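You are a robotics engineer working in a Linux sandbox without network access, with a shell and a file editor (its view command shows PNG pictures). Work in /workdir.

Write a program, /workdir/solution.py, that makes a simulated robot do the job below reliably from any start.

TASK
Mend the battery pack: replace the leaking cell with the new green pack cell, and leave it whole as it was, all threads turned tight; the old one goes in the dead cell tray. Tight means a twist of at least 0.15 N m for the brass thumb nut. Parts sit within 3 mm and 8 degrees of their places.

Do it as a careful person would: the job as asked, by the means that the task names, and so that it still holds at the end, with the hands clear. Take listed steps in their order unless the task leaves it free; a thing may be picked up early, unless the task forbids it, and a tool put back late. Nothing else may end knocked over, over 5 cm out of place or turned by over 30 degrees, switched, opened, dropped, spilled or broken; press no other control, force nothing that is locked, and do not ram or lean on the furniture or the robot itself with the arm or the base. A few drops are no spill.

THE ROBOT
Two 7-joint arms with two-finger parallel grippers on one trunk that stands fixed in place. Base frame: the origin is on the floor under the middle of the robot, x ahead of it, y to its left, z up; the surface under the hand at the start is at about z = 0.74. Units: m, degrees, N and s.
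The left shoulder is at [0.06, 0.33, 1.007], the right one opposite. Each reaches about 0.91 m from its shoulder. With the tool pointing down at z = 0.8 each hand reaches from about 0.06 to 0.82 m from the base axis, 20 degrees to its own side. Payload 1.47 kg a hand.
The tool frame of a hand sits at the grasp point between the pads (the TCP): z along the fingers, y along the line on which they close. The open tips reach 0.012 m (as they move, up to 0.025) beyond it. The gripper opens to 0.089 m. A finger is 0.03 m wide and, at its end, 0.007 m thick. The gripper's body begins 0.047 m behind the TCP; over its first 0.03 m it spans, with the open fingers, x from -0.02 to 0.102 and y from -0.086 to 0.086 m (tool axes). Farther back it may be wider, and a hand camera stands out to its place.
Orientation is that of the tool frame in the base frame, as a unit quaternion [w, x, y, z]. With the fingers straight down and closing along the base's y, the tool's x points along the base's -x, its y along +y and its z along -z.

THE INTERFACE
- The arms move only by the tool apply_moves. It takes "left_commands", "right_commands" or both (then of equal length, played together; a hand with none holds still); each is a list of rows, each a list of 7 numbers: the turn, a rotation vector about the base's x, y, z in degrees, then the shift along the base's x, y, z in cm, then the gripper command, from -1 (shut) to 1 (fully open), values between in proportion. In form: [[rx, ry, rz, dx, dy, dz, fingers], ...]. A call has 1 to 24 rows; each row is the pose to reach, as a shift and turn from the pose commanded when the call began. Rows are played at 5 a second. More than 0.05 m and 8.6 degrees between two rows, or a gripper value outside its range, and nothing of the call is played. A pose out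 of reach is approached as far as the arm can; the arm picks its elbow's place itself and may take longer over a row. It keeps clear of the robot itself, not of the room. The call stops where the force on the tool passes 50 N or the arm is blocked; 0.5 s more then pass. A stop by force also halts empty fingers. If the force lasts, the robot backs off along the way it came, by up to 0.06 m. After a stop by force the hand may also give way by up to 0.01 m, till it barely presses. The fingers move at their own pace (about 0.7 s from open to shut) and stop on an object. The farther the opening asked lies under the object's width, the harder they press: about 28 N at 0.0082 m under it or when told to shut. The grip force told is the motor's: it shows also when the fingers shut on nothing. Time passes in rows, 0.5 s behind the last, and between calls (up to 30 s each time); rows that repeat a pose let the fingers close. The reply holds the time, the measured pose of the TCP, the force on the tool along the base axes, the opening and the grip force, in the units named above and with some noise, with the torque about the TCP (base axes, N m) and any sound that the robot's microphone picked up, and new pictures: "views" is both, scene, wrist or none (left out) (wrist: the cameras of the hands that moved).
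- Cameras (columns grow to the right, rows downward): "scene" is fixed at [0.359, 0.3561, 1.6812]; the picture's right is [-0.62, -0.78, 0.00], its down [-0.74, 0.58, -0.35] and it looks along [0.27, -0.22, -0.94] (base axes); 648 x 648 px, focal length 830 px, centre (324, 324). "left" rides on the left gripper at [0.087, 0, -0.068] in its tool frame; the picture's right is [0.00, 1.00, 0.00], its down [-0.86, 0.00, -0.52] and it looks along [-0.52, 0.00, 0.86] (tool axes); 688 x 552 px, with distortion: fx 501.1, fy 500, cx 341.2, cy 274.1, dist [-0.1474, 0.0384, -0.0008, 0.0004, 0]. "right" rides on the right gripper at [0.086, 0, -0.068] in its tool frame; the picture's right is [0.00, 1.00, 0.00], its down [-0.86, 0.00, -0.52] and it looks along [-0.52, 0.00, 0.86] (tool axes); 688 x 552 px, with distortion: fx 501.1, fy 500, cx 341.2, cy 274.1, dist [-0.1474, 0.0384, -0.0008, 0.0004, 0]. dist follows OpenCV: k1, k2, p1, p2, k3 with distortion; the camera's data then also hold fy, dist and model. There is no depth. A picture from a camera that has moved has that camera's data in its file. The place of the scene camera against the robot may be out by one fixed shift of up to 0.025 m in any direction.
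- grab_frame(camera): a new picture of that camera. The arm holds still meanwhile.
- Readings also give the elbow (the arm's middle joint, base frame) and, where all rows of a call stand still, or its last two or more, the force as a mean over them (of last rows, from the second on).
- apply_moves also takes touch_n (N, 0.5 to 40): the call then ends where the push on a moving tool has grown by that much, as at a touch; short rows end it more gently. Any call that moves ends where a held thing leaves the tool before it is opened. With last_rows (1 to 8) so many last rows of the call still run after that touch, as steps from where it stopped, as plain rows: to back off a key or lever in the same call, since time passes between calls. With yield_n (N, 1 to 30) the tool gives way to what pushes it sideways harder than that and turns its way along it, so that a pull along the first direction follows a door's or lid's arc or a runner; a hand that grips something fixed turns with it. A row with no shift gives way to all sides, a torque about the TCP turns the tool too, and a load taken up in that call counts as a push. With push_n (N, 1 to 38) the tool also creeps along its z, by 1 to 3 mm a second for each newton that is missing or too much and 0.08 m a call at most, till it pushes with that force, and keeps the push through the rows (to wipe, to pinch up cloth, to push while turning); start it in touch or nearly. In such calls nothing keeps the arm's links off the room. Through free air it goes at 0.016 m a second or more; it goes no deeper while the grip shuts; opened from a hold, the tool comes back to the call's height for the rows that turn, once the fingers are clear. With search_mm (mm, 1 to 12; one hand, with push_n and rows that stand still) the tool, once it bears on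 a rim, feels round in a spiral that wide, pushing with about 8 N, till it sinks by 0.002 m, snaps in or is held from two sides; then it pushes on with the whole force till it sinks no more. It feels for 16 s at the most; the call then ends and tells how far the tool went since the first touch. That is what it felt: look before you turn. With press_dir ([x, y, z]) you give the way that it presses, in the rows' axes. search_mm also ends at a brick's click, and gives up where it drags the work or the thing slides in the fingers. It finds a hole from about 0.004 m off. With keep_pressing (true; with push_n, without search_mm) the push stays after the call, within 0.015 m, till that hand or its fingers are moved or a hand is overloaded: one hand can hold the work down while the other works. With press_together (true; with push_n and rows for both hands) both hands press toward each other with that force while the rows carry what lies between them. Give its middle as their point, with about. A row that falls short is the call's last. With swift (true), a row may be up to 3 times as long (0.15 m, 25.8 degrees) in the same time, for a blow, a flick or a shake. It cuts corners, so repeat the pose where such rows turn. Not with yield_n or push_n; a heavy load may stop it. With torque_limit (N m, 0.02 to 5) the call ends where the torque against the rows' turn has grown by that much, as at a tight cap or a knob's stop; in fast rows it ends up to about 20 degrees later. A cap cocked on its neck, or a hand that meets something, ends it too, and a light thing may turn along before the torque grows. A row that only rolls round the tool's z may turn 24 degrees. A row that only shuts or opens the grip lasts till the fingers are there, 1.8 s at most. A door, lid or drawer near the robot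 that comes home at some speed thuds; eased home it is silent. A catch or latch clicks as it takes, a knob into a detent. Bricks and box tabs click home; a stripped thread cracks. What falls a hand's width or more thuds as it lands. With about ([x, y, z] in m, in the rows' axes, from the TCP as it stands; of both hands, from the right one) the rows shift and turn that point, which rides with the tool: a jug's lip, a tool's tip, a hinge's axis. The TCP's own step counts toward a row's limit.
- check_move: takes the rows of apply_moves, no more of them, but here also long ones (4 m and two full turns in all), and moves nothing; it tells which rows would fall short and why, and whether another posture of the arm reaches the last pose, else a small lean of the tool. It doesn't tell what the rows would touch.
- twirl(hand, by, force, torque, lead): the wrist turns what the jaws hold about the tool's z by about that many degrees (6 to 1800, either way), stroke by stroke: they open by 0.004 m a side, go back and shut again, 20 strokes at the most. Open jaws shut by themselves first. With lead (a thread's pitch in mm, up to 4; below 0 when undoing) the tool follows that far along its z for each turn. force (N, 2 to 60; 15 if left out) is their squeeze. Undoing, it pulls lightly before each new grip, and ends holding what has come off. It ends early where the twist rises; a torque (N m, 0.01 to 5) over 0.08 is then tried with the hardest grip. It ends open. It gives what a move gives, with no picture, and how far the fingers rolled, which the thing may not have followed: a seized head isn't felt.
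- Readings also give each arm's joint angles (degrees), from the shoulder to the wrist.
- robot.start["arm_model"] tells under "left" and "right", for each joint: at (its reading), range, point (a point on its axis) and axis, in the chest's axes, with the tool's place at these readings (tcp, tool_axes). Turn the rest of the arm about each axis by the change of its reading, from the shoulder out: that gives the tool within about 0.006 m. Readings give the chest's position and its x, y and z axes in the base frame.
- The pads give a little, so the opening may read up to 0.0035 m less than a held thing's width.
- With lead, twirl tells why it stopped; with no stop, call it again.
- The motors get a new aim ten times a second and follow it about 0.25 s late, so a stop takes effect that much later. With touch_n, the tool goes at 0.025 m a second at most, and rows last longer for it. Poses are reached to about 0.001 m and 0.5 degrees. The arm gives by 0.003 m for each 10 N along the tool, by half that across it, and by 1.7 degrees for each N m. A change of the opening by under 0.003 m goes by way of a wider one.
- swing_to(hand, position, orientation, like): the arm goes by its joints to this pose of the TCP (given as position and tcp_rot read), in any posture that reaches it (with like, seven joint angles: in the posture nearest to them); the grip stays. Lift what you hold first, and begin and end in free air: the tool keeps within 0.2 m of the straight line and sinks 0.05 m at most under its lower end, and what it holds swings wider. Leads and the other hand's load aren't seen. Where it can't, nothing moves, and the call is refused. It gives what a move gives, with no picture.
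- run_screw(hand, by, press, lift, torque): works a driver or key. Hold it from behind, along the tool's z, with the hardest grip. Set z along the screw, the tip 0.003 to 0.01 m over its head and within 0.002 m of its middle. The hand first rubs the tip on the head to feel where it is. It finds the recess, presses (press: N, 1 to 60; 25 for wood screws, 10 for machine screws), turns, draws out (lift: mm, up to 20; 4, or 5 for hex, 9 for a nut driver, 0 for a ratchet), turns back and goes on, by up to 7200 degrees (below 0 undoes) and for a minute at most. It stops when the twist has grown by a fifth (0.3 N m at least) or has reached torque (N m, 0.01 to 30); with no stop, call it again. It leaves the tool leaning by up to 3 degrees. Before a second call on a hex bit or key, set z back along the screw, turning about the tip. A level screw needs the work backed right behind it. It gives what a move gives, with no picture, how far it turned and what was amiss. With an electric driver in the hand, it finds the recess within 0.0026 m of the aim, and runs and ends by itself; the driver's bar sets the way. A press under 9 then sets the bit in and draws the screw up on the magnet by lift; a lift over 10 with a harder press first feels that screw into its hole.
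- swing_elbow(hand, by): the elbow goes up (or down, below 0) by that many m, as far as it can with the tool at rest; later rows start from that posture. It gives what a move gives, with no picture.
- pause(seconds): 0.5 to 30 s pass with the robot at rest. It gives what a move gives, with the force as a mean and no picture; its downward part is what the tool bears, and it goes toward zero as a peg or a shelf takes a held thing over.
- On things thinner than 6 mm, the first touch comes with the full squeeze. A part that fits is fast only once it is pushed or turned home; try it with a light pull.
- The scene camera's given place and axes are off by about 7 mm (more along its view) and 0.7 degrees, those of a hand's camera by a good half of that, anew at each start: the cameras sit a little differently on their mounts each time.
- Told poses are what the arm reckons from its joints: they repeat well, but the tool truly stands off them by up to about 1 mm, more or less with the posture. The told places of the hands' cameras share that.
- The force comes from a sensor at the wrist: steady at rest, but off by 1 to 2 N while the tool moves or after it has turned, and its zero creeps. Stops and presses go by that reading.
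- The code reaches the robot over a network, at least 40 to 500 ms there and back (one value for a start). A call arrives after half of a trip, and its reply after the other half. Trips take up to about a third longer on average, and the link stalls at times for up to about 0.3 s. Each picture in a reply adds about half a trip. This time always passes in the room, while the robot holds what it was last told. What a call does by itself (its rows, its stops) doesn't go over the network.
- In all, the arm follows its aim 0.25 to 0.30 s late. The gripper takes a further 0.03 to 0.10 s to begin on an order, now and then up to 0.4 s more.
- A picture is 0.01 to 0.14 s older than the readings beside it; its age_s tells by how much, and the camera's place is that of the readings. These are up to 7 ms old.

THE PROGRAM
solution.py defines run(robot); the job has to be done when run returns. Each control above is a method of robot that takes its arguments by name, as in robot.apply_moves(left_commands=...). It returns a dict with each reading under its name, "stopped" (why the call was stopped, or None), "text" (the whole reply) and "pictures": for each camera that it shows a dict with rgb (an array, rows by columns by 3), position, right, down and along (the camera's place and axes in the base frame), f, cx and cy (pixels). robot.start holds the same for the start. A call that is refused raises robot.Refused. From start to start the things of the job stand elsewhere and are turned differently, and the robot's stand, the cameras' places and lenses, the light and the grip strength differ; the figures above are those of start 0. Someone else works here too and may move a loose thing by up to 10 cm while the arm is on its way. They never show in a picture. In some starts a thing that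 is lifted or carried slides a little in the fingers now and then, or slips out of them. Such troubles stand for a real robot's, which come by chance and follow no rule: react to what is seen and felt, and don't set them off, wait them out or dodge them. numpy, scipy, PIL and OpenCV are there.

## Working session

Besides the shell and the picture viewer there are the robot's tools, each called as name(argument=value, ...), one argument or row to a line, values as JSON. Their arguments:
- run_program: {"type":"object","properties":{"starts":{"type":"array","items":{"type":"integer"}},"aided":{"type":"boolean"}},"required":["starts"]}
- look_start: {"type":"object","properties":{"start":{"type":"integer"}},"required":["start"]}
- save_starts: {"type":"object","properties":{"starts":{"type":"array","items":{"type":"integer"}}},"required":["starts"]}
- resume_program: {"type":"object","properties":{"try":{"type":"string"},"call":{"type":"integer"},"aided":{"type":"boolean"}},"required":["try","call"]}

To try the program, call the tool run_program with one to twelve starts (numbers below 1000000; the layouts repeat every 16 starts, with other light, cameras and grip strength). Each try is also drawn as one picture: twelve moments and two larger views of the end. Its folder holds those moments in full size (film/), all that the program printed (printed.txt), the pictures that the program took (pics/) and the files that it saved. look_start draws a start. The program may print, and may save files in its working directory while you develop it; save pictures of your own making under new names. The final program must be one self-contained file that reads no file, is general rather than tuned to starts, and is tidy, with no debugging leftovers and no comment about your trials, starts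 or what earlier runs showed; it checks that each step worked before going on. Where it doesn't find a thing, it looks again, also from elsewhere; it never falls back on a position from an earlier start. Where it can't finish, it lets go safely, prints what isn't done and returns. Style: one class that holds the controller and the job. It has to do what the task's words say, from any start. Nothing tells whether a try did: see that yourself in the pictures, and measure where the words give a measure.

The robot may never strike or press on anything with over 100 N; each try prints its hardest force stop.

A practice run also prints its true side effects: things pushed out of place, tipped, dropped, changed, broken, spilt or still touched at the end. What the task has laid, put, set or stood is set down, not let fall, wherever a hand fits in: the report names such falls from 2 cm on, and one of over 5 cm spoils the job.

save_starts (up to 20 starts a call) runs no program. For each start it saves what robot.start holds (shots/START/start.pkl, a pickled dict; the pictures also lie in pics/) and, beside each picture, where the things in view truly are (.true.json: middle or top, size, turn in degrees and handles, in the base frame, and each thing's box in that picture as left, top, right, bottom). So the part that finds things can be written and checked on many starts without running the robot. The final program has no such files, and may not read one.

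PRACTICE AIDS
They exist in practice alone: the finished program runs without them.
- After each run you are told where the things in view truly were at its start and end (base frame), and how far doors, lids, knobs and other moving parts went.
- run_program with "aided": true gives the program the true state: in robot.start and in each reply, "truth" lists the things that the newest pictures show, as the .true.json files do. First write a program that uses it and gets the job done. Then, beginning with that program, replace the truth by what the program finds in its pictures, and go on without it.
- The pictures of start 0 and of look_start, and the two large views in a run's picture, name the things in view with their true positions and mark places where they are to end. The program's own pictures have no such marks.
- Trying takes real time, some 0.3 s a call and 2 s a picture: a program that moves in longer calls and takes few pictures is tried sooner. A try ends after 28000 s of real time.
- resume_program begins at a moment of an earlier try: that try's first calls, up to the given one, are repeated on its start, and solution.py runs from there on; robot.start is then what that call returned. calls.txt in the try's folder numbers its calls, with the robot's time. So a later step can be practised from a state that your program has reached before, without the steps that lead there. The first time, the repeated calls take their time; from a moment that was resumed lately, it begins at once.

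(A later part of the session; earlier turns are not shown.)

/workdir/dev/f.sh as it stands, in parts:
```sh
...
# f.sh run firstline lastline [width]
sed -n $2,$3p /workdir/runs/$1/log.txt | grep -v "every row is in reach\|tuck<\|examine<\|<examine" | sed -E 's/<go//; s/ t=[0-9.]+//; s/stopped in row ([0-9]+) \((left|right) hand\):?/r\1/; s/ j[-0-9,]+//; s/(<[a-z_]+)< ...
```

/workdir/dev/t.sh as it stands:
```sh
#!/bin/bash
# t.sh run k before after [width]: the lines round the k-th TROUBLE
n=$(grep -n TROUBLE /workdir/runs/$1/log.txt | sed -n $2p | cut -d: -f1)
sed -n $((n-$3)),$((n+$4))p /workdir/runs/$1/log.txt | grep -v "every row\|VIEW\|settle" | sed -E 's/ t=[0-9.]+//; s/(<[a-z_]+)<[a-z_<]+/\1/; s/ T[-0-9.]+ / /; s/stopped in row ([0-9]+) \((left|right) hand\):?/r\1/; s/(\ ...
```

```bash
cd /workdir && grep -n "TROUBLE\|INJECT\|== STEP" runs/028_start30/log.txt | cut -c1-150 | head -70; dev/t.sh 028_start30 1 60 3 190
```

```text
1:== STEP 0 look the table over call 0 t=0.0
102:== STEP 1 draw the pack near call 46 t=75.3
103:== STEP 2 take off the thumb nut call 46 t=75.3
179:== STEP 3 take off the thumb nut call 115 t=209.9
265:== STEP 4 take off the cover call 194 t=356.7
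301:== STEP 5 take off the board call 223 t=400.7
346:== STEP 6 take off the clamp bar call 259 t=458.9
381:== STEP 7 take off the clamp bar call 286 t=499.2
422:== STEP 8 find the leaking cell call 319 t=547.7
440:== STEP 9 put the leaking cell in the tray call 326 t=556.4
494:== STEP 10 fit the new cell call 370 t=626.1
539:== STEP 11 fit the clamp bar call 405 t=682.4
579:== STEP 12 fit the clamp bar call 435 t=729.2
621:== STEP 13 fit the board call 467 t=779.7
660:== STEP 14 fit the cover call 496 t=827.1
698:== STEP 15 tighten the thumb nut call 525 t=874.9
810:TROUBLE the thumb nut does not sit in its place
829:TROUBLE the fingers missed the thumb nut
862:TROUBLE the thumb nut does not come off
870:TROUBLE the thumb nut is not where it was
898:TROUBLE the thumb nut does not come off
907:TROUBLE the thumb nut is not where it was
945:TROUBLE something is in the way of the hand
976:TROUBLE in recover the pack is nowhere to be seen
977:== STEP 16 let go call 755 t=1355.3
985:TROUBLE in recover something is in the way of the hand
986:TROUBLE something is in the way of the hand
1019:TROUBLE in recover the thumb nut slipped out of the fingers
1085:TROUBLE in recover the pack is nowhere to be seen
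1148:TROUBLE in recover the pack is nowhere to be seen
1212:TROUBLE in recover the pack is nowhere to be seen
1276:TROUBLE in recover the pack is nowhere to be seen
1340:TROUBLE in recover the pack is nowhere to be seen
1404:TROUBLE in recover the pack is nowhere to be seen
564 roll<rewind [9] l[0.4622 0.2459 0.8354 | -74.8 -0.1 -0.2] F[-0.1, 0.4, 0.2] w0.0355 sw68 j96,66,-95,133,69,77,69
565 screw<fasten twirl['left', 180, 60, 0.22, 0.8] l[0.4623 0.2460 0.8351 | 105.3 0.2 0.1] F[-0.2, 0.3, 0.4] w0.0355 sw8 j92,8,-80,139,12,40,-72
566 tuck<rewind swing_elbow['left', -0.0415] l[0.4624 0.2459 0.8352 | 105.2 0.2 0.1] F[0.0, 0.2, 0.2] w0.0355 sw31 j98,30,-88,137,41,50,-94
567 tuck<rewind swing_elbow['left', -0.0186] l[0.4624 0.2461 0.8351 | 105.3 0.2 0.0] F[0.0, 0.1, 0.1] w0.0355 sw37 j98,36,-89,136,48,54,-98
568 roll<rewind [8] l[0.4617 0.2459 0.8353 | -75.2 0.2 0.3] F[-0.1, 0.3, 0.2] w0.0355 sw70 j96,68,-96,134,70,78,69
569 screw<fasten twirl['left', 180, 60, 0.22, 0.8] l[0.4622 0.2462 0.8346 | 104.8 -0.2 -0.3] F[-0.1, 0.1, -0.2] w0.0355 sw9 j94,9,-81,140,13,40,-73
570 tuck<rewind swing_elbow['left', -0.0399] l[0.4624 0.2464 0.8347 | 104.8 -0.2 -0.3] F[0.0, 0.1, -0.2] w0.0355 sw33 j98,32,-88,137,43,50,-95
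571 roll<rewind [9] l[0.4619 0.2465 0.8349 | -74.7 0.0 0.0] F[0.0, 0.6, 0.3] w0.0355 sw67 j96,65,-95,134,68,77,69
572 screw<fasten twirl['left', 180, 60, 0.22, 0.8] l[0.4622 0.2458 0.8343 | 104.8 -0.2 -0.0] F[-0.2, 0.2, 0.0] w0.0355 sw7 j91,7,-79,140,11,40,-72
573 tuck<rewind swing_elbow['left', -0.0377] l[0.4622 0.2460 0.8344 | 104.8 -0.2 -0.0] F[0.1, 0.0, -0.1] w0.0355 sw30 j98,29,-87,137,40,49,-93
574 tuck<rewind swing_elbow['left', -0.0209] l[0.4621 0.2461 0.8342 | 104.8 -0.2 -0.0] F[-0.1, -0.1, 0.1] w0.0355 sw36 j98,36,-88,136,47,53,-98
575 roll<rewind [9] l[0.4622 0.2457 0.8348 | -74.6 0.2 0.4] F[-0.2, 0.1, 0.3] w0.0355 sw70 j96,67,-95,134,70,78,69
576 screw<fasten twirl['left', 180, 60, 0.22, 0.8] l[0.4622 0.2466 0.8337 | 105.0 -0.0 -0.3] F[-0.3, -0.1, 0.1] w0.0355 sw9 j93,9,-81,140,13,40,-73
577 tuck<rewind swing_elbow['left', -0.0410] l[0.4625 0.2464 0.8342 | 105.0 0.0 -0.3] F[-0.1, -0.2, 0.2] w0.0355 sw32 j98,31,-88,137,42,50,-94
578 roll<rewind [9] l[0.4622 0.2465 0.8341 | -74.8 -0.1 -0.2] F[-0.2, -0.3, 0.0] w0.0355 sw67 j96,65,-95,134,68,76,69
579 screw<fasten twirl['left', 180, 60, 0.22, 0.8] l[0.4626 0.2454 0.8338 | 105.3 -0.2 -0.0] F[-0.2, 0.1, 0.2] w0.0355 sw8 j90,8,-78,139,12,40,-71
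580 tuck<rewind swing_elbow['left', -0.0383] l[0.4628 0.2455 0.8339 | 105.2 -0.2 -0.0] F[-0.1, 0.2, -0.1] w0.0355 sw30 j98,29,-87,137,40,49,-92
581 tuck<rewind swing_elbow['left', -0.0208] l[0.4624 0.2453 0.8338 | 105.3 -0.2 -0.0] F[-0.3, 0.1, 0.1] w0.0355 sw36 j98,35,-88,136,46,53,-96
582 roll<rewind [8] l[0.4627 0.2454 0.8342 | -75.2 0.3 0.4] F[0.1, 0.3, 0.0] w0.0355 sw69 j96,67,-95,134,69,77,69
583 screw<fasten twirl['left', 180, 60, 0.22, 0.8] l[0.4626 0.2477 0.8337 | 104.8 -0.1 -0.3] F[-0.1, 0.3, 0.0] w0.0355 sw8 j92,8,-80,140,12,39,-73
584 tuck<rewind swing_elbow['left', -0.0396] l[0.4630 0.2475 0.8341 | 104.8 -0.0 -0.4] F[-0.1, -0.1, -0.2] w0.0355 sw32 j98,31,-88,137,42,50,-95
585 roll<rewind [9] l[0.4632 0.2479 0.8345 | -74.9 0.2 0.0] F[-0.2, 0.0, 0.4] w0.0355 sw67 j96,65,-95,133,68,76,69
586 screw<fasten twirl['left', 180, 60, 0.22, 0.8] l[0.4633 0.2464 0.8338 | 105.3 -0.2 -0.0] F[-0.4, 0.2, -0.2] w0.0355 sw7 j89,7,-77,139,11,40,-71
587 tuck<rewind swing_elbow['left', -0.0365] l[0.4634 0.2470 0.8336 | 105.3 -0.1 -0.1] F[-0.4, -0.1, -0.3] w0.0355 sw29 j97,29,-87,137,40,48,-92
588 tuck<rewind swing_elbow['left', -0.0224] l[0.4632 0.2471 0.8335 | 105.4 -0.1 -0.1] F[-0.6, 0.0, -0.6] w0.0355 sw39 j98,38,-88,136,48,54,-98
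589 roll<rewind [8] l[0.4631 0.2468 0.8337 | -74.9 0.4 0.3] F[0.0, 0.1, 0.0] w0.0355 sw71 j96,68,-95,133,70,78,69
590 screw<fasten twirl['left', 180, 60, 0.22, 0.8] l[0.4631 0.2483 0.8332 | 104.8 -0.2 -0.3] F[-0.4, -0.1, 0.0] w0.0355 sw9 j92,9,-80,140,14,40,-74
591 tuck<rewind swing_elbow['left', -0.0391] l[0.4636 0.2487 0.8334 | 104.8 -0.2 -0.3] F[-0.3, 0.1, -0.3] w0.0355 sw33 j98,32,-87,137,43,50,-95
592 roll<rewind [9] l[0.4631 0.2487 0.8334 | -74.8 -0.1 -0.2] F[-0.4, -0.7, 0.3] w0.0355 sw67 j96,65,-94,134,68,76,69
593 screw<fasten twirl['left', 180, 60, 0.22, 0.8] l[0.4634 0.2476 0.8330 | 105.3 -0.2 -0.0] F[-0.2, 0.2, -0.2] w0.0355 sw8 j89,8,-77,139,12,40,-72
594 tuck<rewind swing_elbow['left', -0.0364] l[0.4636 0.2477 0.8332 | 105.3 -0.2 -0.0] F[-0.1, -0.4, -0.3] w0.0355 sw30 j97,29,-86,137,40,49,-93
595 tuck<rewind swing_elbow['left', -0.0219] l[0.4634 0.2477 0.8330 | 105.3 -0.2 -0.0] F[-0.2, -0.3, -0.4] w0.0355 sw39 j97,38,-88,136,49,55,-99
596 roll<rewind [8] l[0.4634 0.2477 0.8332 | -74.9 0.1 0.2] F[-0.4, -0.1, 0.1] w0.0355 sw70 j96,68,-95,134,70,79,68
597 screw<fasten twirl['left', 180, 60, 0.22, 0.8] l[0.4630 0.2489 0.8328 | 104.8 0.0 -0.3] F[0.2, -0.1, 0.2] w0.0355 sw10 j92,10,-81,140,14,40,-75
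598 tuck<rewind swing_elbow['left', -0.0420] l[0.4631 0.2492 0.8328 | 104.8 -0.0 -0.4] F[-0.5, -0.1, -0.2] w0.0355 sw33 j98,32,-88,137,44,50,-96
599 roll<rewind [9] l[0.4630 0.2494 0.8333 | -74.9 -0.2 -0.3] F[-0.1, 0.2, 0.0] w0.0355 sw67 j96,65,-94,134,68,76,69
600 screw<fasten twirl['left', 180, 60, 0.22, 0.8] l[0.4634 0.2485 0.8329 | 104.8 0.1 0.1] F[0.0, 0.0, 0.0] w0.0352 sw7 j88,7,-77,139,12,40,-72
601 tuck<rewind swing_elbow['left', -0.0362] l[0.4638 0.2483 0.8329 | 104.8 0.2 0.0] F[-0.4, 0.0, 0.0] w0.0352 sw30 j97,29,-86,137,40,49,-93
602 tuck<rewind swing_elbow['left', -0.0210] l[0.4636 0.2482 0.8327 | 104.8 0.1 0.1] F[-0.4, 0.2, -0.1] w0.0352 sw39 j97,38,-88,136,49,55,-100
603 roll<rewind [9] l[0.4635 0.2483 0.8326 | -74.7 0.1 0.3] F[0.2, 0.0, -0.3] w0.0352 sw71 j96,68,-95,134,70,79,68
604 screw<fasten twirl['left', 180, 60, 0.22, 0.8] l[0.4634 0.2484 0.8326 | -108.1 0.1 0.2] F[0.0, 0.0, 0.2] w0.0352 sw64 j96,62,-94,134,67,74,37 STOP the twist at the wrist rose to
605 fingers<screw [2] l[0.4634 0.2484 0.8326 | -108.1 0.1 0.2] F[0.1, 0.0, 0.0] w0.0352 sw64 j96,62,-94,134,67,74,37
606 tuck<move swing_elbow['left', 0.1201] l[0.4633 0.2481 0.8325 | -108.1 0.0 0.2] F[-0.4, 0.1, 0.1] w0.0352 sw29 j97,28,-86,138,39,48,54
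607 move<screw [3] l[0.4633 0.2489 0.8736 | -108.1 0.1 0.2] F[0.0, -0.2, -0.4] w0.0352 sw30 j106,29,-98,136,36,54,56
608 fingers<search [2] l[0.4636 0.2487 0.8732 | -108.1 0.1 0.2] F[0.0, -0.1, -0.3] w0.0604 sw30 j106,29,-98,136,36,54,56
609 move<travel [6] l[0.4139 0.2154 0.9403 | -75.0 0.1 0.2] F[0.2, 0.0, 0.0] w0.0604 sw48 j122,46,-116,136,42,74,88
   fit pack(table) v[69] [0.4222 0.1990 0.7403 | 47.8 0.0 0.0] sup 0.59 seen 1.00 d [-0.0039 0.0007 0.0000 | 179.6 0.0 0.0]
   fit pack(table) v[69] [0.4231 0.1824 0.7403 | 137.7 0.0 0.0] sup 0.40 seen 0.98 d [0.0079 0.0124 0.0000 | -90.4 0.0 0.0]
   fit pack(table) v[69] [0.4245 0.1970 0.7403 | -132.2 0.0 0.0] sup 0.31 seen 1.00 d [-0.0039 0.0037 0.0000 | -0.4 0.0 0.0]
   fit pack(table) v[69] [0.4214 0.1806 0.7403 | -42.3 0.0 0.0] sup 0.40 seen 0.98 d [0.0104 0.0124 0.0000 | 89.6 0.0 0.0]
   chose [0.3792 0.1517 0.8303 | -75.3 0.0 0.0] [0.015  0.0149 0.0149 0.0149]
612 tuck<move swing_elbow['left', 0.0541] l[0.4142 0.2162 0.9394 | -75.0 0.1 0.1] F[-0.2, 0.1, 0.0] w0.0604 sw27 j140,29,-127,138,26,63,101
613 move<travel [5] l[0.3789 0.1515 0.8710 | -75.0 0.1 0.1] F[0.0, 0.1, -0.1] w0.0604 sw27 j143,27,-114,145,32,52,109
614 move<touch_top [2] l[0.3790 0.1513 0.8543 | -75.0 0.1 0.1] F[-0.3, 0.0, -0.2] w0.0604 sw25 j140,25,-111,146,32,48,110
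615 fingers<touch_top [2] l[0.3790 0.1517 0.8541 | -75.0 0.1 0.1] F[-0.1, -0.1, 0.1] w0.0 sw25 j140,25,-111,146,32,48,110
616 feel<touch_top [23, 10] l[0.3790 0.1516 0.8363 | -75.0 0.1 0.1] F[0.2, 0.2, 0.4] w0.0 sw22 j137,22,-107,147,31,44,111 STOP r20
617 move<touch_top [4] l[0.3793 0.1513 0.8622 | -75.5 -0.1 -0.3] F[0.0, -0.1, -0.2] w0.0 sw25 j141,26,-113,145,32,50,109
   top of thumb nut: -5.90 mm
TROUBLE the thumb nut does not sit in its place
618 fingers<recover [2] l[0.3792 0.1513 0.8621 | -75.5 -0.1 -0.3] F[-0.3, 0.0, -0.2] w0.004 sw25 j141,26,-113,145,32,50,109
619 move<recover [6] l[0.3793 0.1517 0.9100 | -75.5 -0.1 -0.3] F[0.2, 0.1, 0.1] w0.004 sw30 j146,31,-121,141,31,60,108
620 fingers<reach_for [2] l[0.3793 0.1516 0.9100 | -75.5 -0.1 -0.3] F[-0.1, 0.1, -0.1] w0.036 sw30 j146,31,-121,141,31,60,108
```

```bash
cd /workdir && sed -n '265,300p;660,725p' runs/028_start30/log.txt | grep -v "every row\|tuck<" | sed -E 's/ t=[0-9.]+//; s/ j[-0-9,]+//; s/(<[a-z_]+)<[a-z_<]+/\1/' | cut -c1-170; cat dev/show.py; python dev/show.py 028_start30 0.8 2 66 67 68 69
```

```text
== STEP 4 take off the cover call 194
   chose [0.4228 0.1978 0.8298 | -132.7 0.0 0.0] [0.015  0.0096]
196 move<travel [4] l[0.5606 0.2312 0.8710 | -134.8 1.5 -0.3] F[-0.1, -0.1, 0.3] T0.0 w0.0364 sw29
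198 move<travel [6] l[0.4228 0.1979 0.8950 | -132.8 0.1 0.4] F[0.2, -0.2, 0.0] T0.0 w0.0364 sw39
199 VIEW 19 look<reach_for
   fit pack(table) v[19] [0.4216 0.1965 0.7403 | -131.4 0.0 0.0] sup 0.83 seen 0.91 d [0.0018 0.0000 0.0000 | 1.3 0.0 0.0]
200 move<settle [2] l[0.4222 0.1962 0.8950 | -131.5 -0.0 -0.3] F[0.0, -0.2, 0.3] T-0.01 w0.0364 sw39
201 move<creep [15, 2.5] l[0.4211 0.1964 0.8290 | -131.5 -0.2 -0.2] F[0.0, -0.1, 0.0] T0.0 w0.0364 sw35
202 VIEW 20 look<reach_for
   fit pack(table) v[20] [0.4215 0.1967 0.7403 | -131.4 0.0 0.0] sup 0.71 seen 0.79 d [-0.0001 -0.0002 0.0000 | 0.0 0.0 0.0]
203 move<settle [2] l[0.4218 0.1966 0.8297 | -131.0 -0.1 0.3] F[-0.1, 0.0, -0.1] T0.01 w0.0364 sw35
204 load<grip pause[0.5] l[0.4218 0.1967 0.8298 | -131.0 -0.1 0.3] F[-0.1, -0.1, 0.0] T0.01 w0.0364 sw35
205 fingers<grip [2] l[0.4218 0.1967 0.8298 | -131.1 -0.1 0.3] F[-0.3, 0.4, 0.2] T-0.03 w0.0161 sw35
206 feel<pick_up [17, 20] l[0.4219 0.1966 0.8500 | -131.1 -0.1 0.3] F[-0.1, -0.1, -1.3] T-0.01 w0.0161 sw36
207 load<pick_up pause[0.5] l[0.4219 0.1968 0.8499 | -131.0 -0.1 0.3] F[0.0, -0.3, -1.3] T-0.01 w0.0161 sw36
209 move<pick_up [6] l[0.4224 0.1966 0.9089 | -131.1 -0.1 0.3] F[-0.2, 0.1, -1.5] T-0.01 w0.0161 sw32
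210 VIEW 21 park<take_off
   gauge cover v21 [-0.0001 0.0003 -0.0735 | 0.1 0.2 -0.2] d[-0.1  0.3 -0. ] sup 0.89 score 288/288
   chose [0.4110 0.3914 0.8141 | -150.0 -0.2 0.0] [0.034 0.034 0.034 0.034]
212 move<travel [4] l[0.4221 0.1968 0.9400 | -131.0 -0.1 0.3] F[-0.3, -0.1, -1.3] T-0.02 w0.0161 sw35
214 move<travel [15] l[0.4105 0.3922 0.9399 | -149.8 -0.4 0.0] F[-0.1, -0.4, -1.4] T-0.01 w0.0161 sw34
216 move<travel [4] l[0.4107 0.3917 0.9043 | -149.6 -0.3 0.1] F[-0.1, 0.0, -1.4] T-0.01 w0.0161 sw37
218 move<travel [13, 8] l[0.4113 0.3914 0.8486 | -150.2 0.1 0.1] F[-0.1, -0.1, -1.0] T0.01 w0.0161 sw39
219 VIEW 22 set_down<park
   gauge cover v22 [-0.0003 0.0004 -0.0736 | 0.1 0.2 -0.2] d[-0.2  0.1 -0.1] sup 0.74 score 218/220
220 move<creep [6, 2.5] l[0.4108 0.3919 0.8286 | -150.2 -0.3 0.2] F[0.1, 0.3, -1.4] T0.0 w0.0161 sw37
221 feel<set_down [22, 2.5] l[0.4113 0.3913 0.8140 | -150.2 -0.1 0.1] F[-0.1, -0.3, -0.8] T-0.01 w0.0161 sw36 STOP stopped in row 15 (left hand):
222 fingers<release [2] l[0.4114 0.3912 0.8140 | -150.2 -0.1 -0.4] F[-0.1, -0.5, 0.3] T-0.01 w0.0364 sw36
223 move<set_down [4] l[0.4110 0.3919 0.8541 | -150.2 -0.1 -0.4] F[0.2, -0.2, 0.2] T0.0 w0.0364 sw39
== STEP 14 fit the cover call 496
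497 move<travel [3] l[0.4180 0.1958 0.8805 | -135.0 0.2 -0.3] F[0.1, -0.2, 0.0] T0.0 w0.0 sw32
498 VIEW 58 look<put_on
   fit pack(table) v[58] [0.4193 0.1964 0.7403 | -131.9 0.0 0.0] sup 0.91 seen 0.92 d [-0.0003 0.0001 0.0000 | 0.1 0.0 0.0]
499 fingers<reach_for [2] l[0.4180 0.1958 0.8804 | -135.0 0.2 -0.3] F[0.1, -0.6, 0.1] T0.0 w0.04 sw32
   chose [0.4110 0.3911 0.8138 | -149.9 0.0 0.0] [0.03   0.0129]
502 move<travel [8] l[0.4110 0.3910 0.8790 | -150.0 -0.4 0.2] F[0.0, -0.5, -0.2] T0.0 w0.04 sw35
503 VIEW 59 look<reach_for
   fit cover(table) v[59] [0.4117 0.3908 0.7403 | -150.1 0.0 0.0] sup 0.83 seen 0.90 d [-0.0005 0.0006 0.0000 | -0.1 0.0 0.0]
505 move<creep [15, 2.5] l[0.4117 0.3909 0.8136 | -150.0 -0.1 0.1] F[0.0, -0.1, 0.4] T0.0 w0.04 sw40
506 VIEW 60 look<reach_for
   fit cover(table) v[60] [0.4116 0.3908 0.7403 | -150.1 0.0 0.0] sup 0.77 seen 0.79 d [0.0001 -0.0001 -0.0000 | -0.0 0.0 0.0]
507 load<grip pause[0.5] l[0.4117 0.3909 0.8137 | -150.0 -0.1 0.1] F[-0.1, -0.2, 0.1] T0.0 w0.04 sw40
508 fingers<grip [2] l[0.4118 0.3910 0.8137 | -150.0 -0.2 -0.1] F[0.3, -0.1, 1.0] T-0.05 w0.0161 sw40
509 feel<pick_up [17, 20] l[0.4117 0.3906 0.8336 | -150.0 -0.1 0.1] F[0.0, -0.1, -1.4] T0.0 w0.0161 sw41
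510 load<pick_up pause[0.5] l[0.4116 0.3906 0.8335 | -150.0 -0.1 0.1] F[0.0, -0.1, -1.2] T-0.01 w0.0161 sw41
511 move<pick_up [2] l[0.4114 0.3909 0.8438 | -150.0 -0.1 0.1] F[0.0, -0.2, -1.2] T0.0 w0.0161 sw42
512 move<travel [8] l[0.4118 0.3913 0.9405 | -150.1 -0.1 -0.0] F[-0.4, 0.0, -1.2] T0.0 w0.0161 sw48
513 move<travel [15] l[0.4190 0.1966 0.9406 | -132.1 0.0 0.3] F[-0.2, 0.0, -1.3] T0.0 w0.0161 sw66
515 move<travel [4] l[0.4193 0.1968 0.9079 | -131.8 -0.2 0.3] F[0.1, -0.1, -1.0] T0.0 w0.0161 sw24
516 VIEW 61 aim<seat
   gauge cover v61 [0.0001 0.0007 -0.0732 | 0.0 0.2 0.0] d[0.2 0.7 0.2] sup 0.90 score 294/295
518 move<creep [13, 2.5] l[0.4189 0.1966 0.8485 | -132.0 -0.1 -0.0] F[-0.1, -0.2, -1.2] T-0.01 w0.0161 sw30
519 VIEW 62 aim<seat
   gauge cover v62 [-0.0000 0.0007 -0.0731 | 0.2 0.2 -0.1] d[-0.2 -0.   0.1] sup 0.87 score 276/274
520 feel<seat [22, 5] l[0.4198 0.1966 0.8296 | -131.9 -0.3 0.0] F[0.1, 0.1, 0.2] T0.04 w0.0161 sw28 STOP stopped in row 19 (left hand):
   gap of cover: 0.21 mm
521 fingers<release [2] l[0.4190 0.1964 0.8295 | -131.9 -0.3 0.0] F[-0.1, 0.3, 0.2] T0.0 w0.0364 sw28
522 move<touch_top [2] l[0.4191 0.1963 0.8581 | -131.8 0.1 -0.2] F[0.1, 0.0, -0.1] T0.01 w0.0364 sw31
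523 fingers<touch_top [2] l[0.4191 0.1962 0.8581 | -131.8 0.1 -0.2] F[-0.1, -0.1, 0.0] T0.01 w0.0 sw31
524 feel<touch_top [20, 5] l[0.4195 0.1965 0.8463 | -131.8 0.1 -0.2] F[-0.2, 0.2, 0.7] T0.0 w0.0 sw30 STOP stopped in row 13 (left hand):
525 move<touch_top [3] l[0.4193 0.1965 0.8658 | -131.8 0.2 -0.2] F[0.3, 0.3, 0.2] T0.0 w0.0 sw32
   top of cover: 0.30 mm
== STEP 15 tighten the thumb nut call 525
526 fingers<reach_for [2] l[0.4195 0.1963 0.8659 | -132.2 0.1 0.0] F[-0.1, 0.1, 0.0] T0.0 w0.04 sw31
   chose [0.3410 0.2710 0.7683 | -45.0 0.0 0.0] [0.025  0.0168 0.0143 0.0132]
528 move<travel [14] l[0.3411 0.2713 0.8700 | -45.0 -0.4 -0.1] F[0.2, 0.4, 0.0] T0.0 w0.04 sw56
530 move<travel [2] l[0.3402 0.2704 0.8556 | -45.1 0.3 0.0] F[0.3, 0.4, 0.2] T0.01 w0.04 sw25
531 move<travel [6, 8] l[0.3417 0.2714 0.8326 | -44.6 0.3 0.0] F[-0.6, -0.1, -0.1] T-0.01 w0.04 sw23
532 VIEW 63 look<reach_for
   fit thumb nut(table) v[63] [0.3410 0.2710 0.7403 | 135.1 0.0 0.0] sup 0.92 seen 1.00 d [0.0000 0.0000 0.0000 | 0.1 0.0 0.0]
533 move<settle [2] l[0.3408 0.2708 0.8339 | -45.1 -0.3 -0.1] F[-0.2, 0.0, 0.1] T0.0 w0.04 sw23
535 move<creep [15, 2.5] l[0.3410 0.2710 0.7680 | -45.1 0.0 0.4] F[0.0, -0.4, 0.1] T0.0 w0.04 sw25
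536 VIEW 64 look<reach_for
   fit thumb nut(table) v[64] [0.3406 0.2710 0.7403 | 134.6 0.0 0.0] sup 0.74 seen 1.00 d [0.0003 0.0002 0.0000 | -0.5 0.0 0.0]
537 load<grip pause[0.5] l[0.3411 0.2711 0.7681 | -45.0 0.0 0.4] F[-0.1, -0.4, 0.1] T0.0 w0.04 sw25
538 fingers<grip [2] l[0.3410 0.2711 0.7680 | -45.0 0.0 0.4] F[0.0, -0.4, 0.3] T0.0 w0.0236 sw25
539 feel<pick_up [17, 20] l[0.3411 0.2713 0.7876 | -45.0 0.0 0.4] F[0.0, 0.3, -0.8] T0.01 w0.0236 sw30
540 load<pick_up pause[0.5] l[0.3410 0.2712 0.7875 | -45.0 0.0 0.4] F[-0.1, 0.3, -0.6] T0.0 w0.0236 sw30
541 move<pick_up [2] l[0.3412 0.2716 0.7986 | -45.0 0.0 0.4] F[0.1, -0.1, -0.7] T0.0 w0.0236 sw32
542 move<travel [7] l[0.3406 0.2714 0.8705 | -45.0 0.0 0.4] F[0.0, 0.0, -0.8] T0.0 w0.0236 sw41
544 move<travel [18] l[0.4547 0.2457 0.8707 | -158.3 0.0 -0.1] F[-0.1, 0.0, -0.7] T0.0 w0.0236 sw25
545 move<travel [2] l[0.4622 0.2437 0.8703 | -164.7 0.0 -0.1] F[-0.2, 0.1, -0.8] T0.0 w0.0236 sw22
546 VIEW 65 aim<seat
   gauge thumb nut v65 [-0.0007 0.0002 -0.0273 | 180.0 0.6 0.0] d[-0.4  0.2  0.4] sup 0.61 score 18/14
   fit pack(table) v[65] [0.4199 0.1957 0.7403 | -131.9 0.0 0.0] sup 0.75 seen 0.58 d [0.0001 0.0010 0.0000 | 0.1 0.0 0.0]
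   fit studs(pack) v[65] [0.4190 0.1965 0.7403 | -131.9 0.0 0.0] sup 0.97 seen 0.49 d [-0.0000 -0.0012 0.0000 | 0.0 0.0 0.0]
import sys; sys.path.insert(0,'/workdir/dev')
from off import *
f=sys.argv[1]; sc=float(sys.argv[2]); cols=int(sys.argv[3])
ims=[]
for n in map(int,sys.argv[4:]):
    v=load('runs/'+f,abs(n)); m=mender(0,v); im=draw(m,v) if n>0 else np.clip(v.rgb*m.white,0,255).astype(np.uint8).copy()
    cv2.putText(im,str(abs(n)),(5,30),0,1,(255,255,0),2); ims.append(im)
sheet(ims,cols,sc)
```

View /workdir/tmp/v.png

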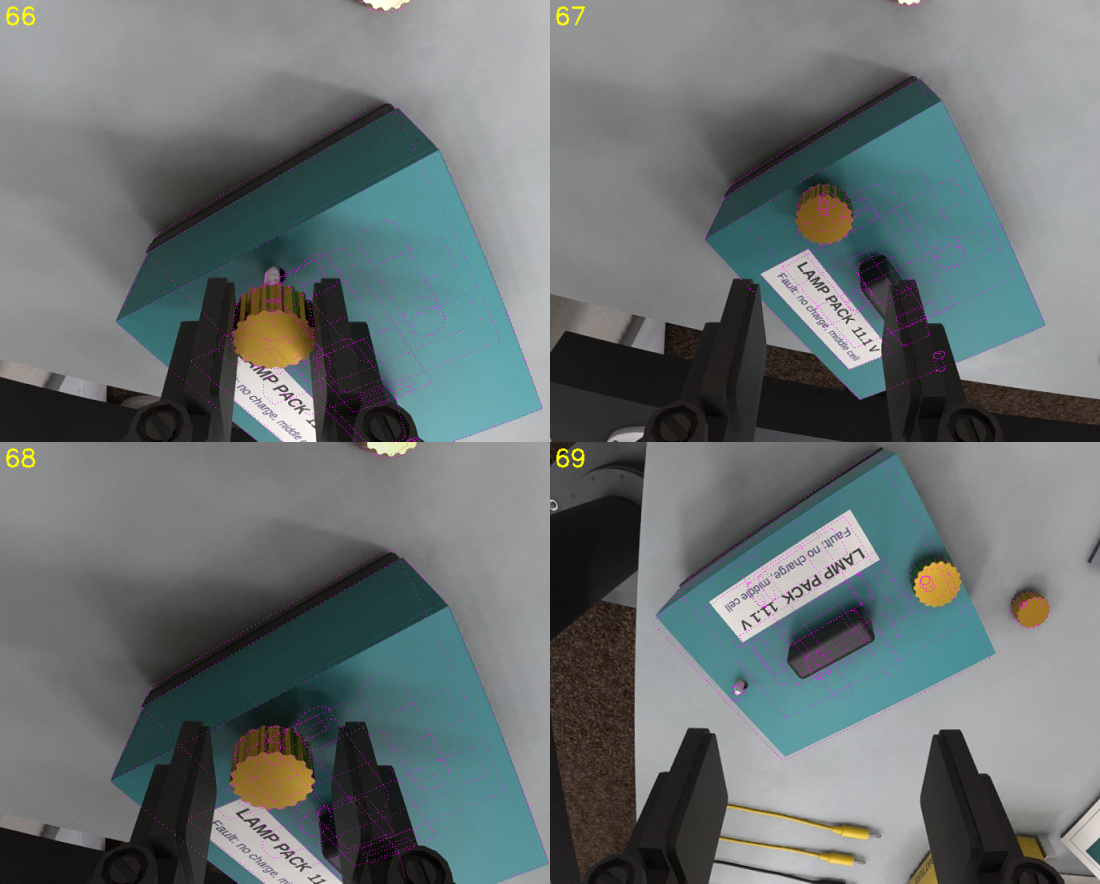

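```bash
cd /workdir && grep -n "TROUBLE\|INJECT\|== STEP\|chose" runs/028_start21/log.txt | cut -c1-130 | sed -n 1,60p; python dev/show.py 028_start21 0.7 3 59 60 61 62 63 64
```

```text
1:== STEP 0 look the table over call 0 t=0.0
71:   chose [0.5376 0.1556 0.8295 | -71.1 0.0 0.0] [0.015  0.0146]
104:== STEP 1 draw the pack near call 46 t=77.4
105:== STEP 2 take off the thumb nut call 46 t=77.4
108:   chose [0.5168 0.2162 0.8307 | -71.1 0.0 0.0] [0.015  0.0149 0.0149 0.0149]
171:   chose [0.6723 0.1016 0.7685 | -165.0 1.1 0.0] [0.0331 0.0331 0.033  0.0322]
183:== STEP 3 take off the thumb nut call 117 t=222.8
185:   chose [0.5585 0.0945 0.8307 | -161.1 0.0 0.0] [0.015  0.0149 0.0149 0.0149]
250:   chose [0.6802 0.3122 0.7687 | -60.0 0.1 0.0] [0.0335 0.0334 0.0333 0.0333]
252:INJECT thumb nut [0.5596 0.0934 0.8357 | -29.8 0.1 -0.2]
255:TROUBLE the thumb nut slipped out of the fingers
269:   chose [0.6086 0.2359 0.7709 | 163.4 -20.0 0.0] [-0.0074 -0.0085 -0.0235 -0.0411]
287:   chose [0.4249 0.1493 0.7695 | -165.0 19.7 0.0] [0.0331 0.0328 0.0328 0.0326]
303:== STEP 4 take off the cover call 222 t=426.6
305:   chose [0.5382 0.1546 0.8302 | 108.7 0.0 0.0] [0.0148 0.0148]
324:   chose [0.4999 0.3404 0.8143 | 105.0 -0.1 0.0] [0.0343 0.0342 0.034  0.034 ]
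336:== STEP 5 take off the board call 248 t=471.3
343:   chose [0.5366 0.1546 0.8117 | 110.7 0.0 0.0] [0.015  0.0146]
352:   chose [0.5366 0.1546 0.8117 | 110.7 0.0 0.0] [0.015  0.0146]
369:   chose [0.6517 0.3202 0.7691 | -180.0 -0.5 0.0] [0.0335 0.0335 0.0334 0.0334]
380:== STEP 6 take off the clamp bar call 283 t=527.9
382:   chose [0.5298 0.1735 0.7999 | -159.0 0.0 0.0] [ 0.015  -0.0165]
386:   chose [0.5298 0.1735 0.7999 | -159.0 0.0 0.0] [ 0.015  -0.0165]
406:   chose [0.6200 0.0514 0.7686 | -180.0 -1.0 0.0] [0.0326 0.0324 0.0324 0.0322]
416:== STEP 7 take off the clamp bar call 311 t=570.2
418:   chose [0.5445 0.1378 0.7999 | -158.3 0.0 0.0] [ 0.015  -0.0175]
421:   chose [0.5445 0.1378 0.7999 | -158.3 0.0 0.0] [ 0.015  -0.0175]
439:   chose [0.6113 0.4321 0.7687 | 105.0 -1.0 -0.0] [0.0308 0.0306 0.0302 0.0301]
441:INJECT clamp bar [0.5460 0.1388 0.8357 | 21.6 -1.1 0.3]
444:TROUBLE the clamp bar slipped out of the fingers
460:== STEP 8 find the leaking cell call 345 t=623.9
474:== STEP 9 put the leaking cell in the tray call 348 t=631.4
479:   chose [0.5369 0.1534 0.7840 | -69.3 0.0 0.0] [0.015  0.0147]
488:   chose [0.5369 0.1534 0.7840 | -69.3 0.0 0.0] [0.015  0.0147]
513:   chose [0.7057 0.4298 0.7752 | 89.9 0.3 0.0] [0.0149 0.0136 0.0136 0.0133]
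533:== STEP 10 fit the new cell call 396 t=720.5
536:   chose [0.7354 0.2161 0.7720 | 112.5 -0.0 0.0] [0.0105 0.0105 0.0077 0.0077]
586:== STEP 11 fit the clamp bar call 437 t=788.2
589:   chose [0.6210 0.0510 0.7693 | 179.8 0.0 0.0] [0.0299 0.0264 0.0264 0.0214]
626:== STEP 12 fit the clamp bar call 467 t=837.8
629:   chose [0.5854 0.3216 0.7693 | 99.0 0.0 0.0] [ 0.0016 -0.0019 -0.0035 -0.0063]
645:TROUBLE something is in the way of the clamp bar
658:   chose [0.5939 0.2714 0.7693 | -80.9 0.0 0.0] [-0.0065 -0.0066 -0.0068 -0.0068]
670:TROUBLE something is in the way of the clamp bar
684:   chose [0.5778 0.3718 0.7693 | -80.9 0.0 0.0] [-0.0108 -0.0111 -0.0127 -0.0129]
695:TROUBLE something is in the way of the clamp bar
709:   chose [0.5951 0.2632 0.7678 | -80.9 20.0 0.0] [-0.0203 -0.0203 -0.0204 -0.0206]
722:TROUBLE something is in the way of the clamp bar
738:   chose [0.5805 0.3553 0.7693 | 99.1 0.0 0.0] [-0.02   -0.0203 -0.0213 -0.0216]
751:TROUBLE something is in the way of the clamp bar
764:   chose [0.5912 0.2879 0.7693 | -80.9 0.0 0.0] [-0.0229 -0.0233 -0.0233 -0.0237]
775:TROUBLE something is in the way of the clamp bar
789:   chose [0.5859 0.3215 0.7693 | -80.9 0.0 0.0] [-0.0252 -0.0252 -0.0254 -0.0254]
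802:TROUBLE something is in the way of the clamp bar
816:   chose [0.5944 0.2672 0.7689 | -80.9 10.0 0.0] [-0.025  -0.0252 -0.0257 -0.026 ]
829:TROUBLE something is in the way of the clamp bar
830:== STEP 13 let go call 631 t=1098.6
```

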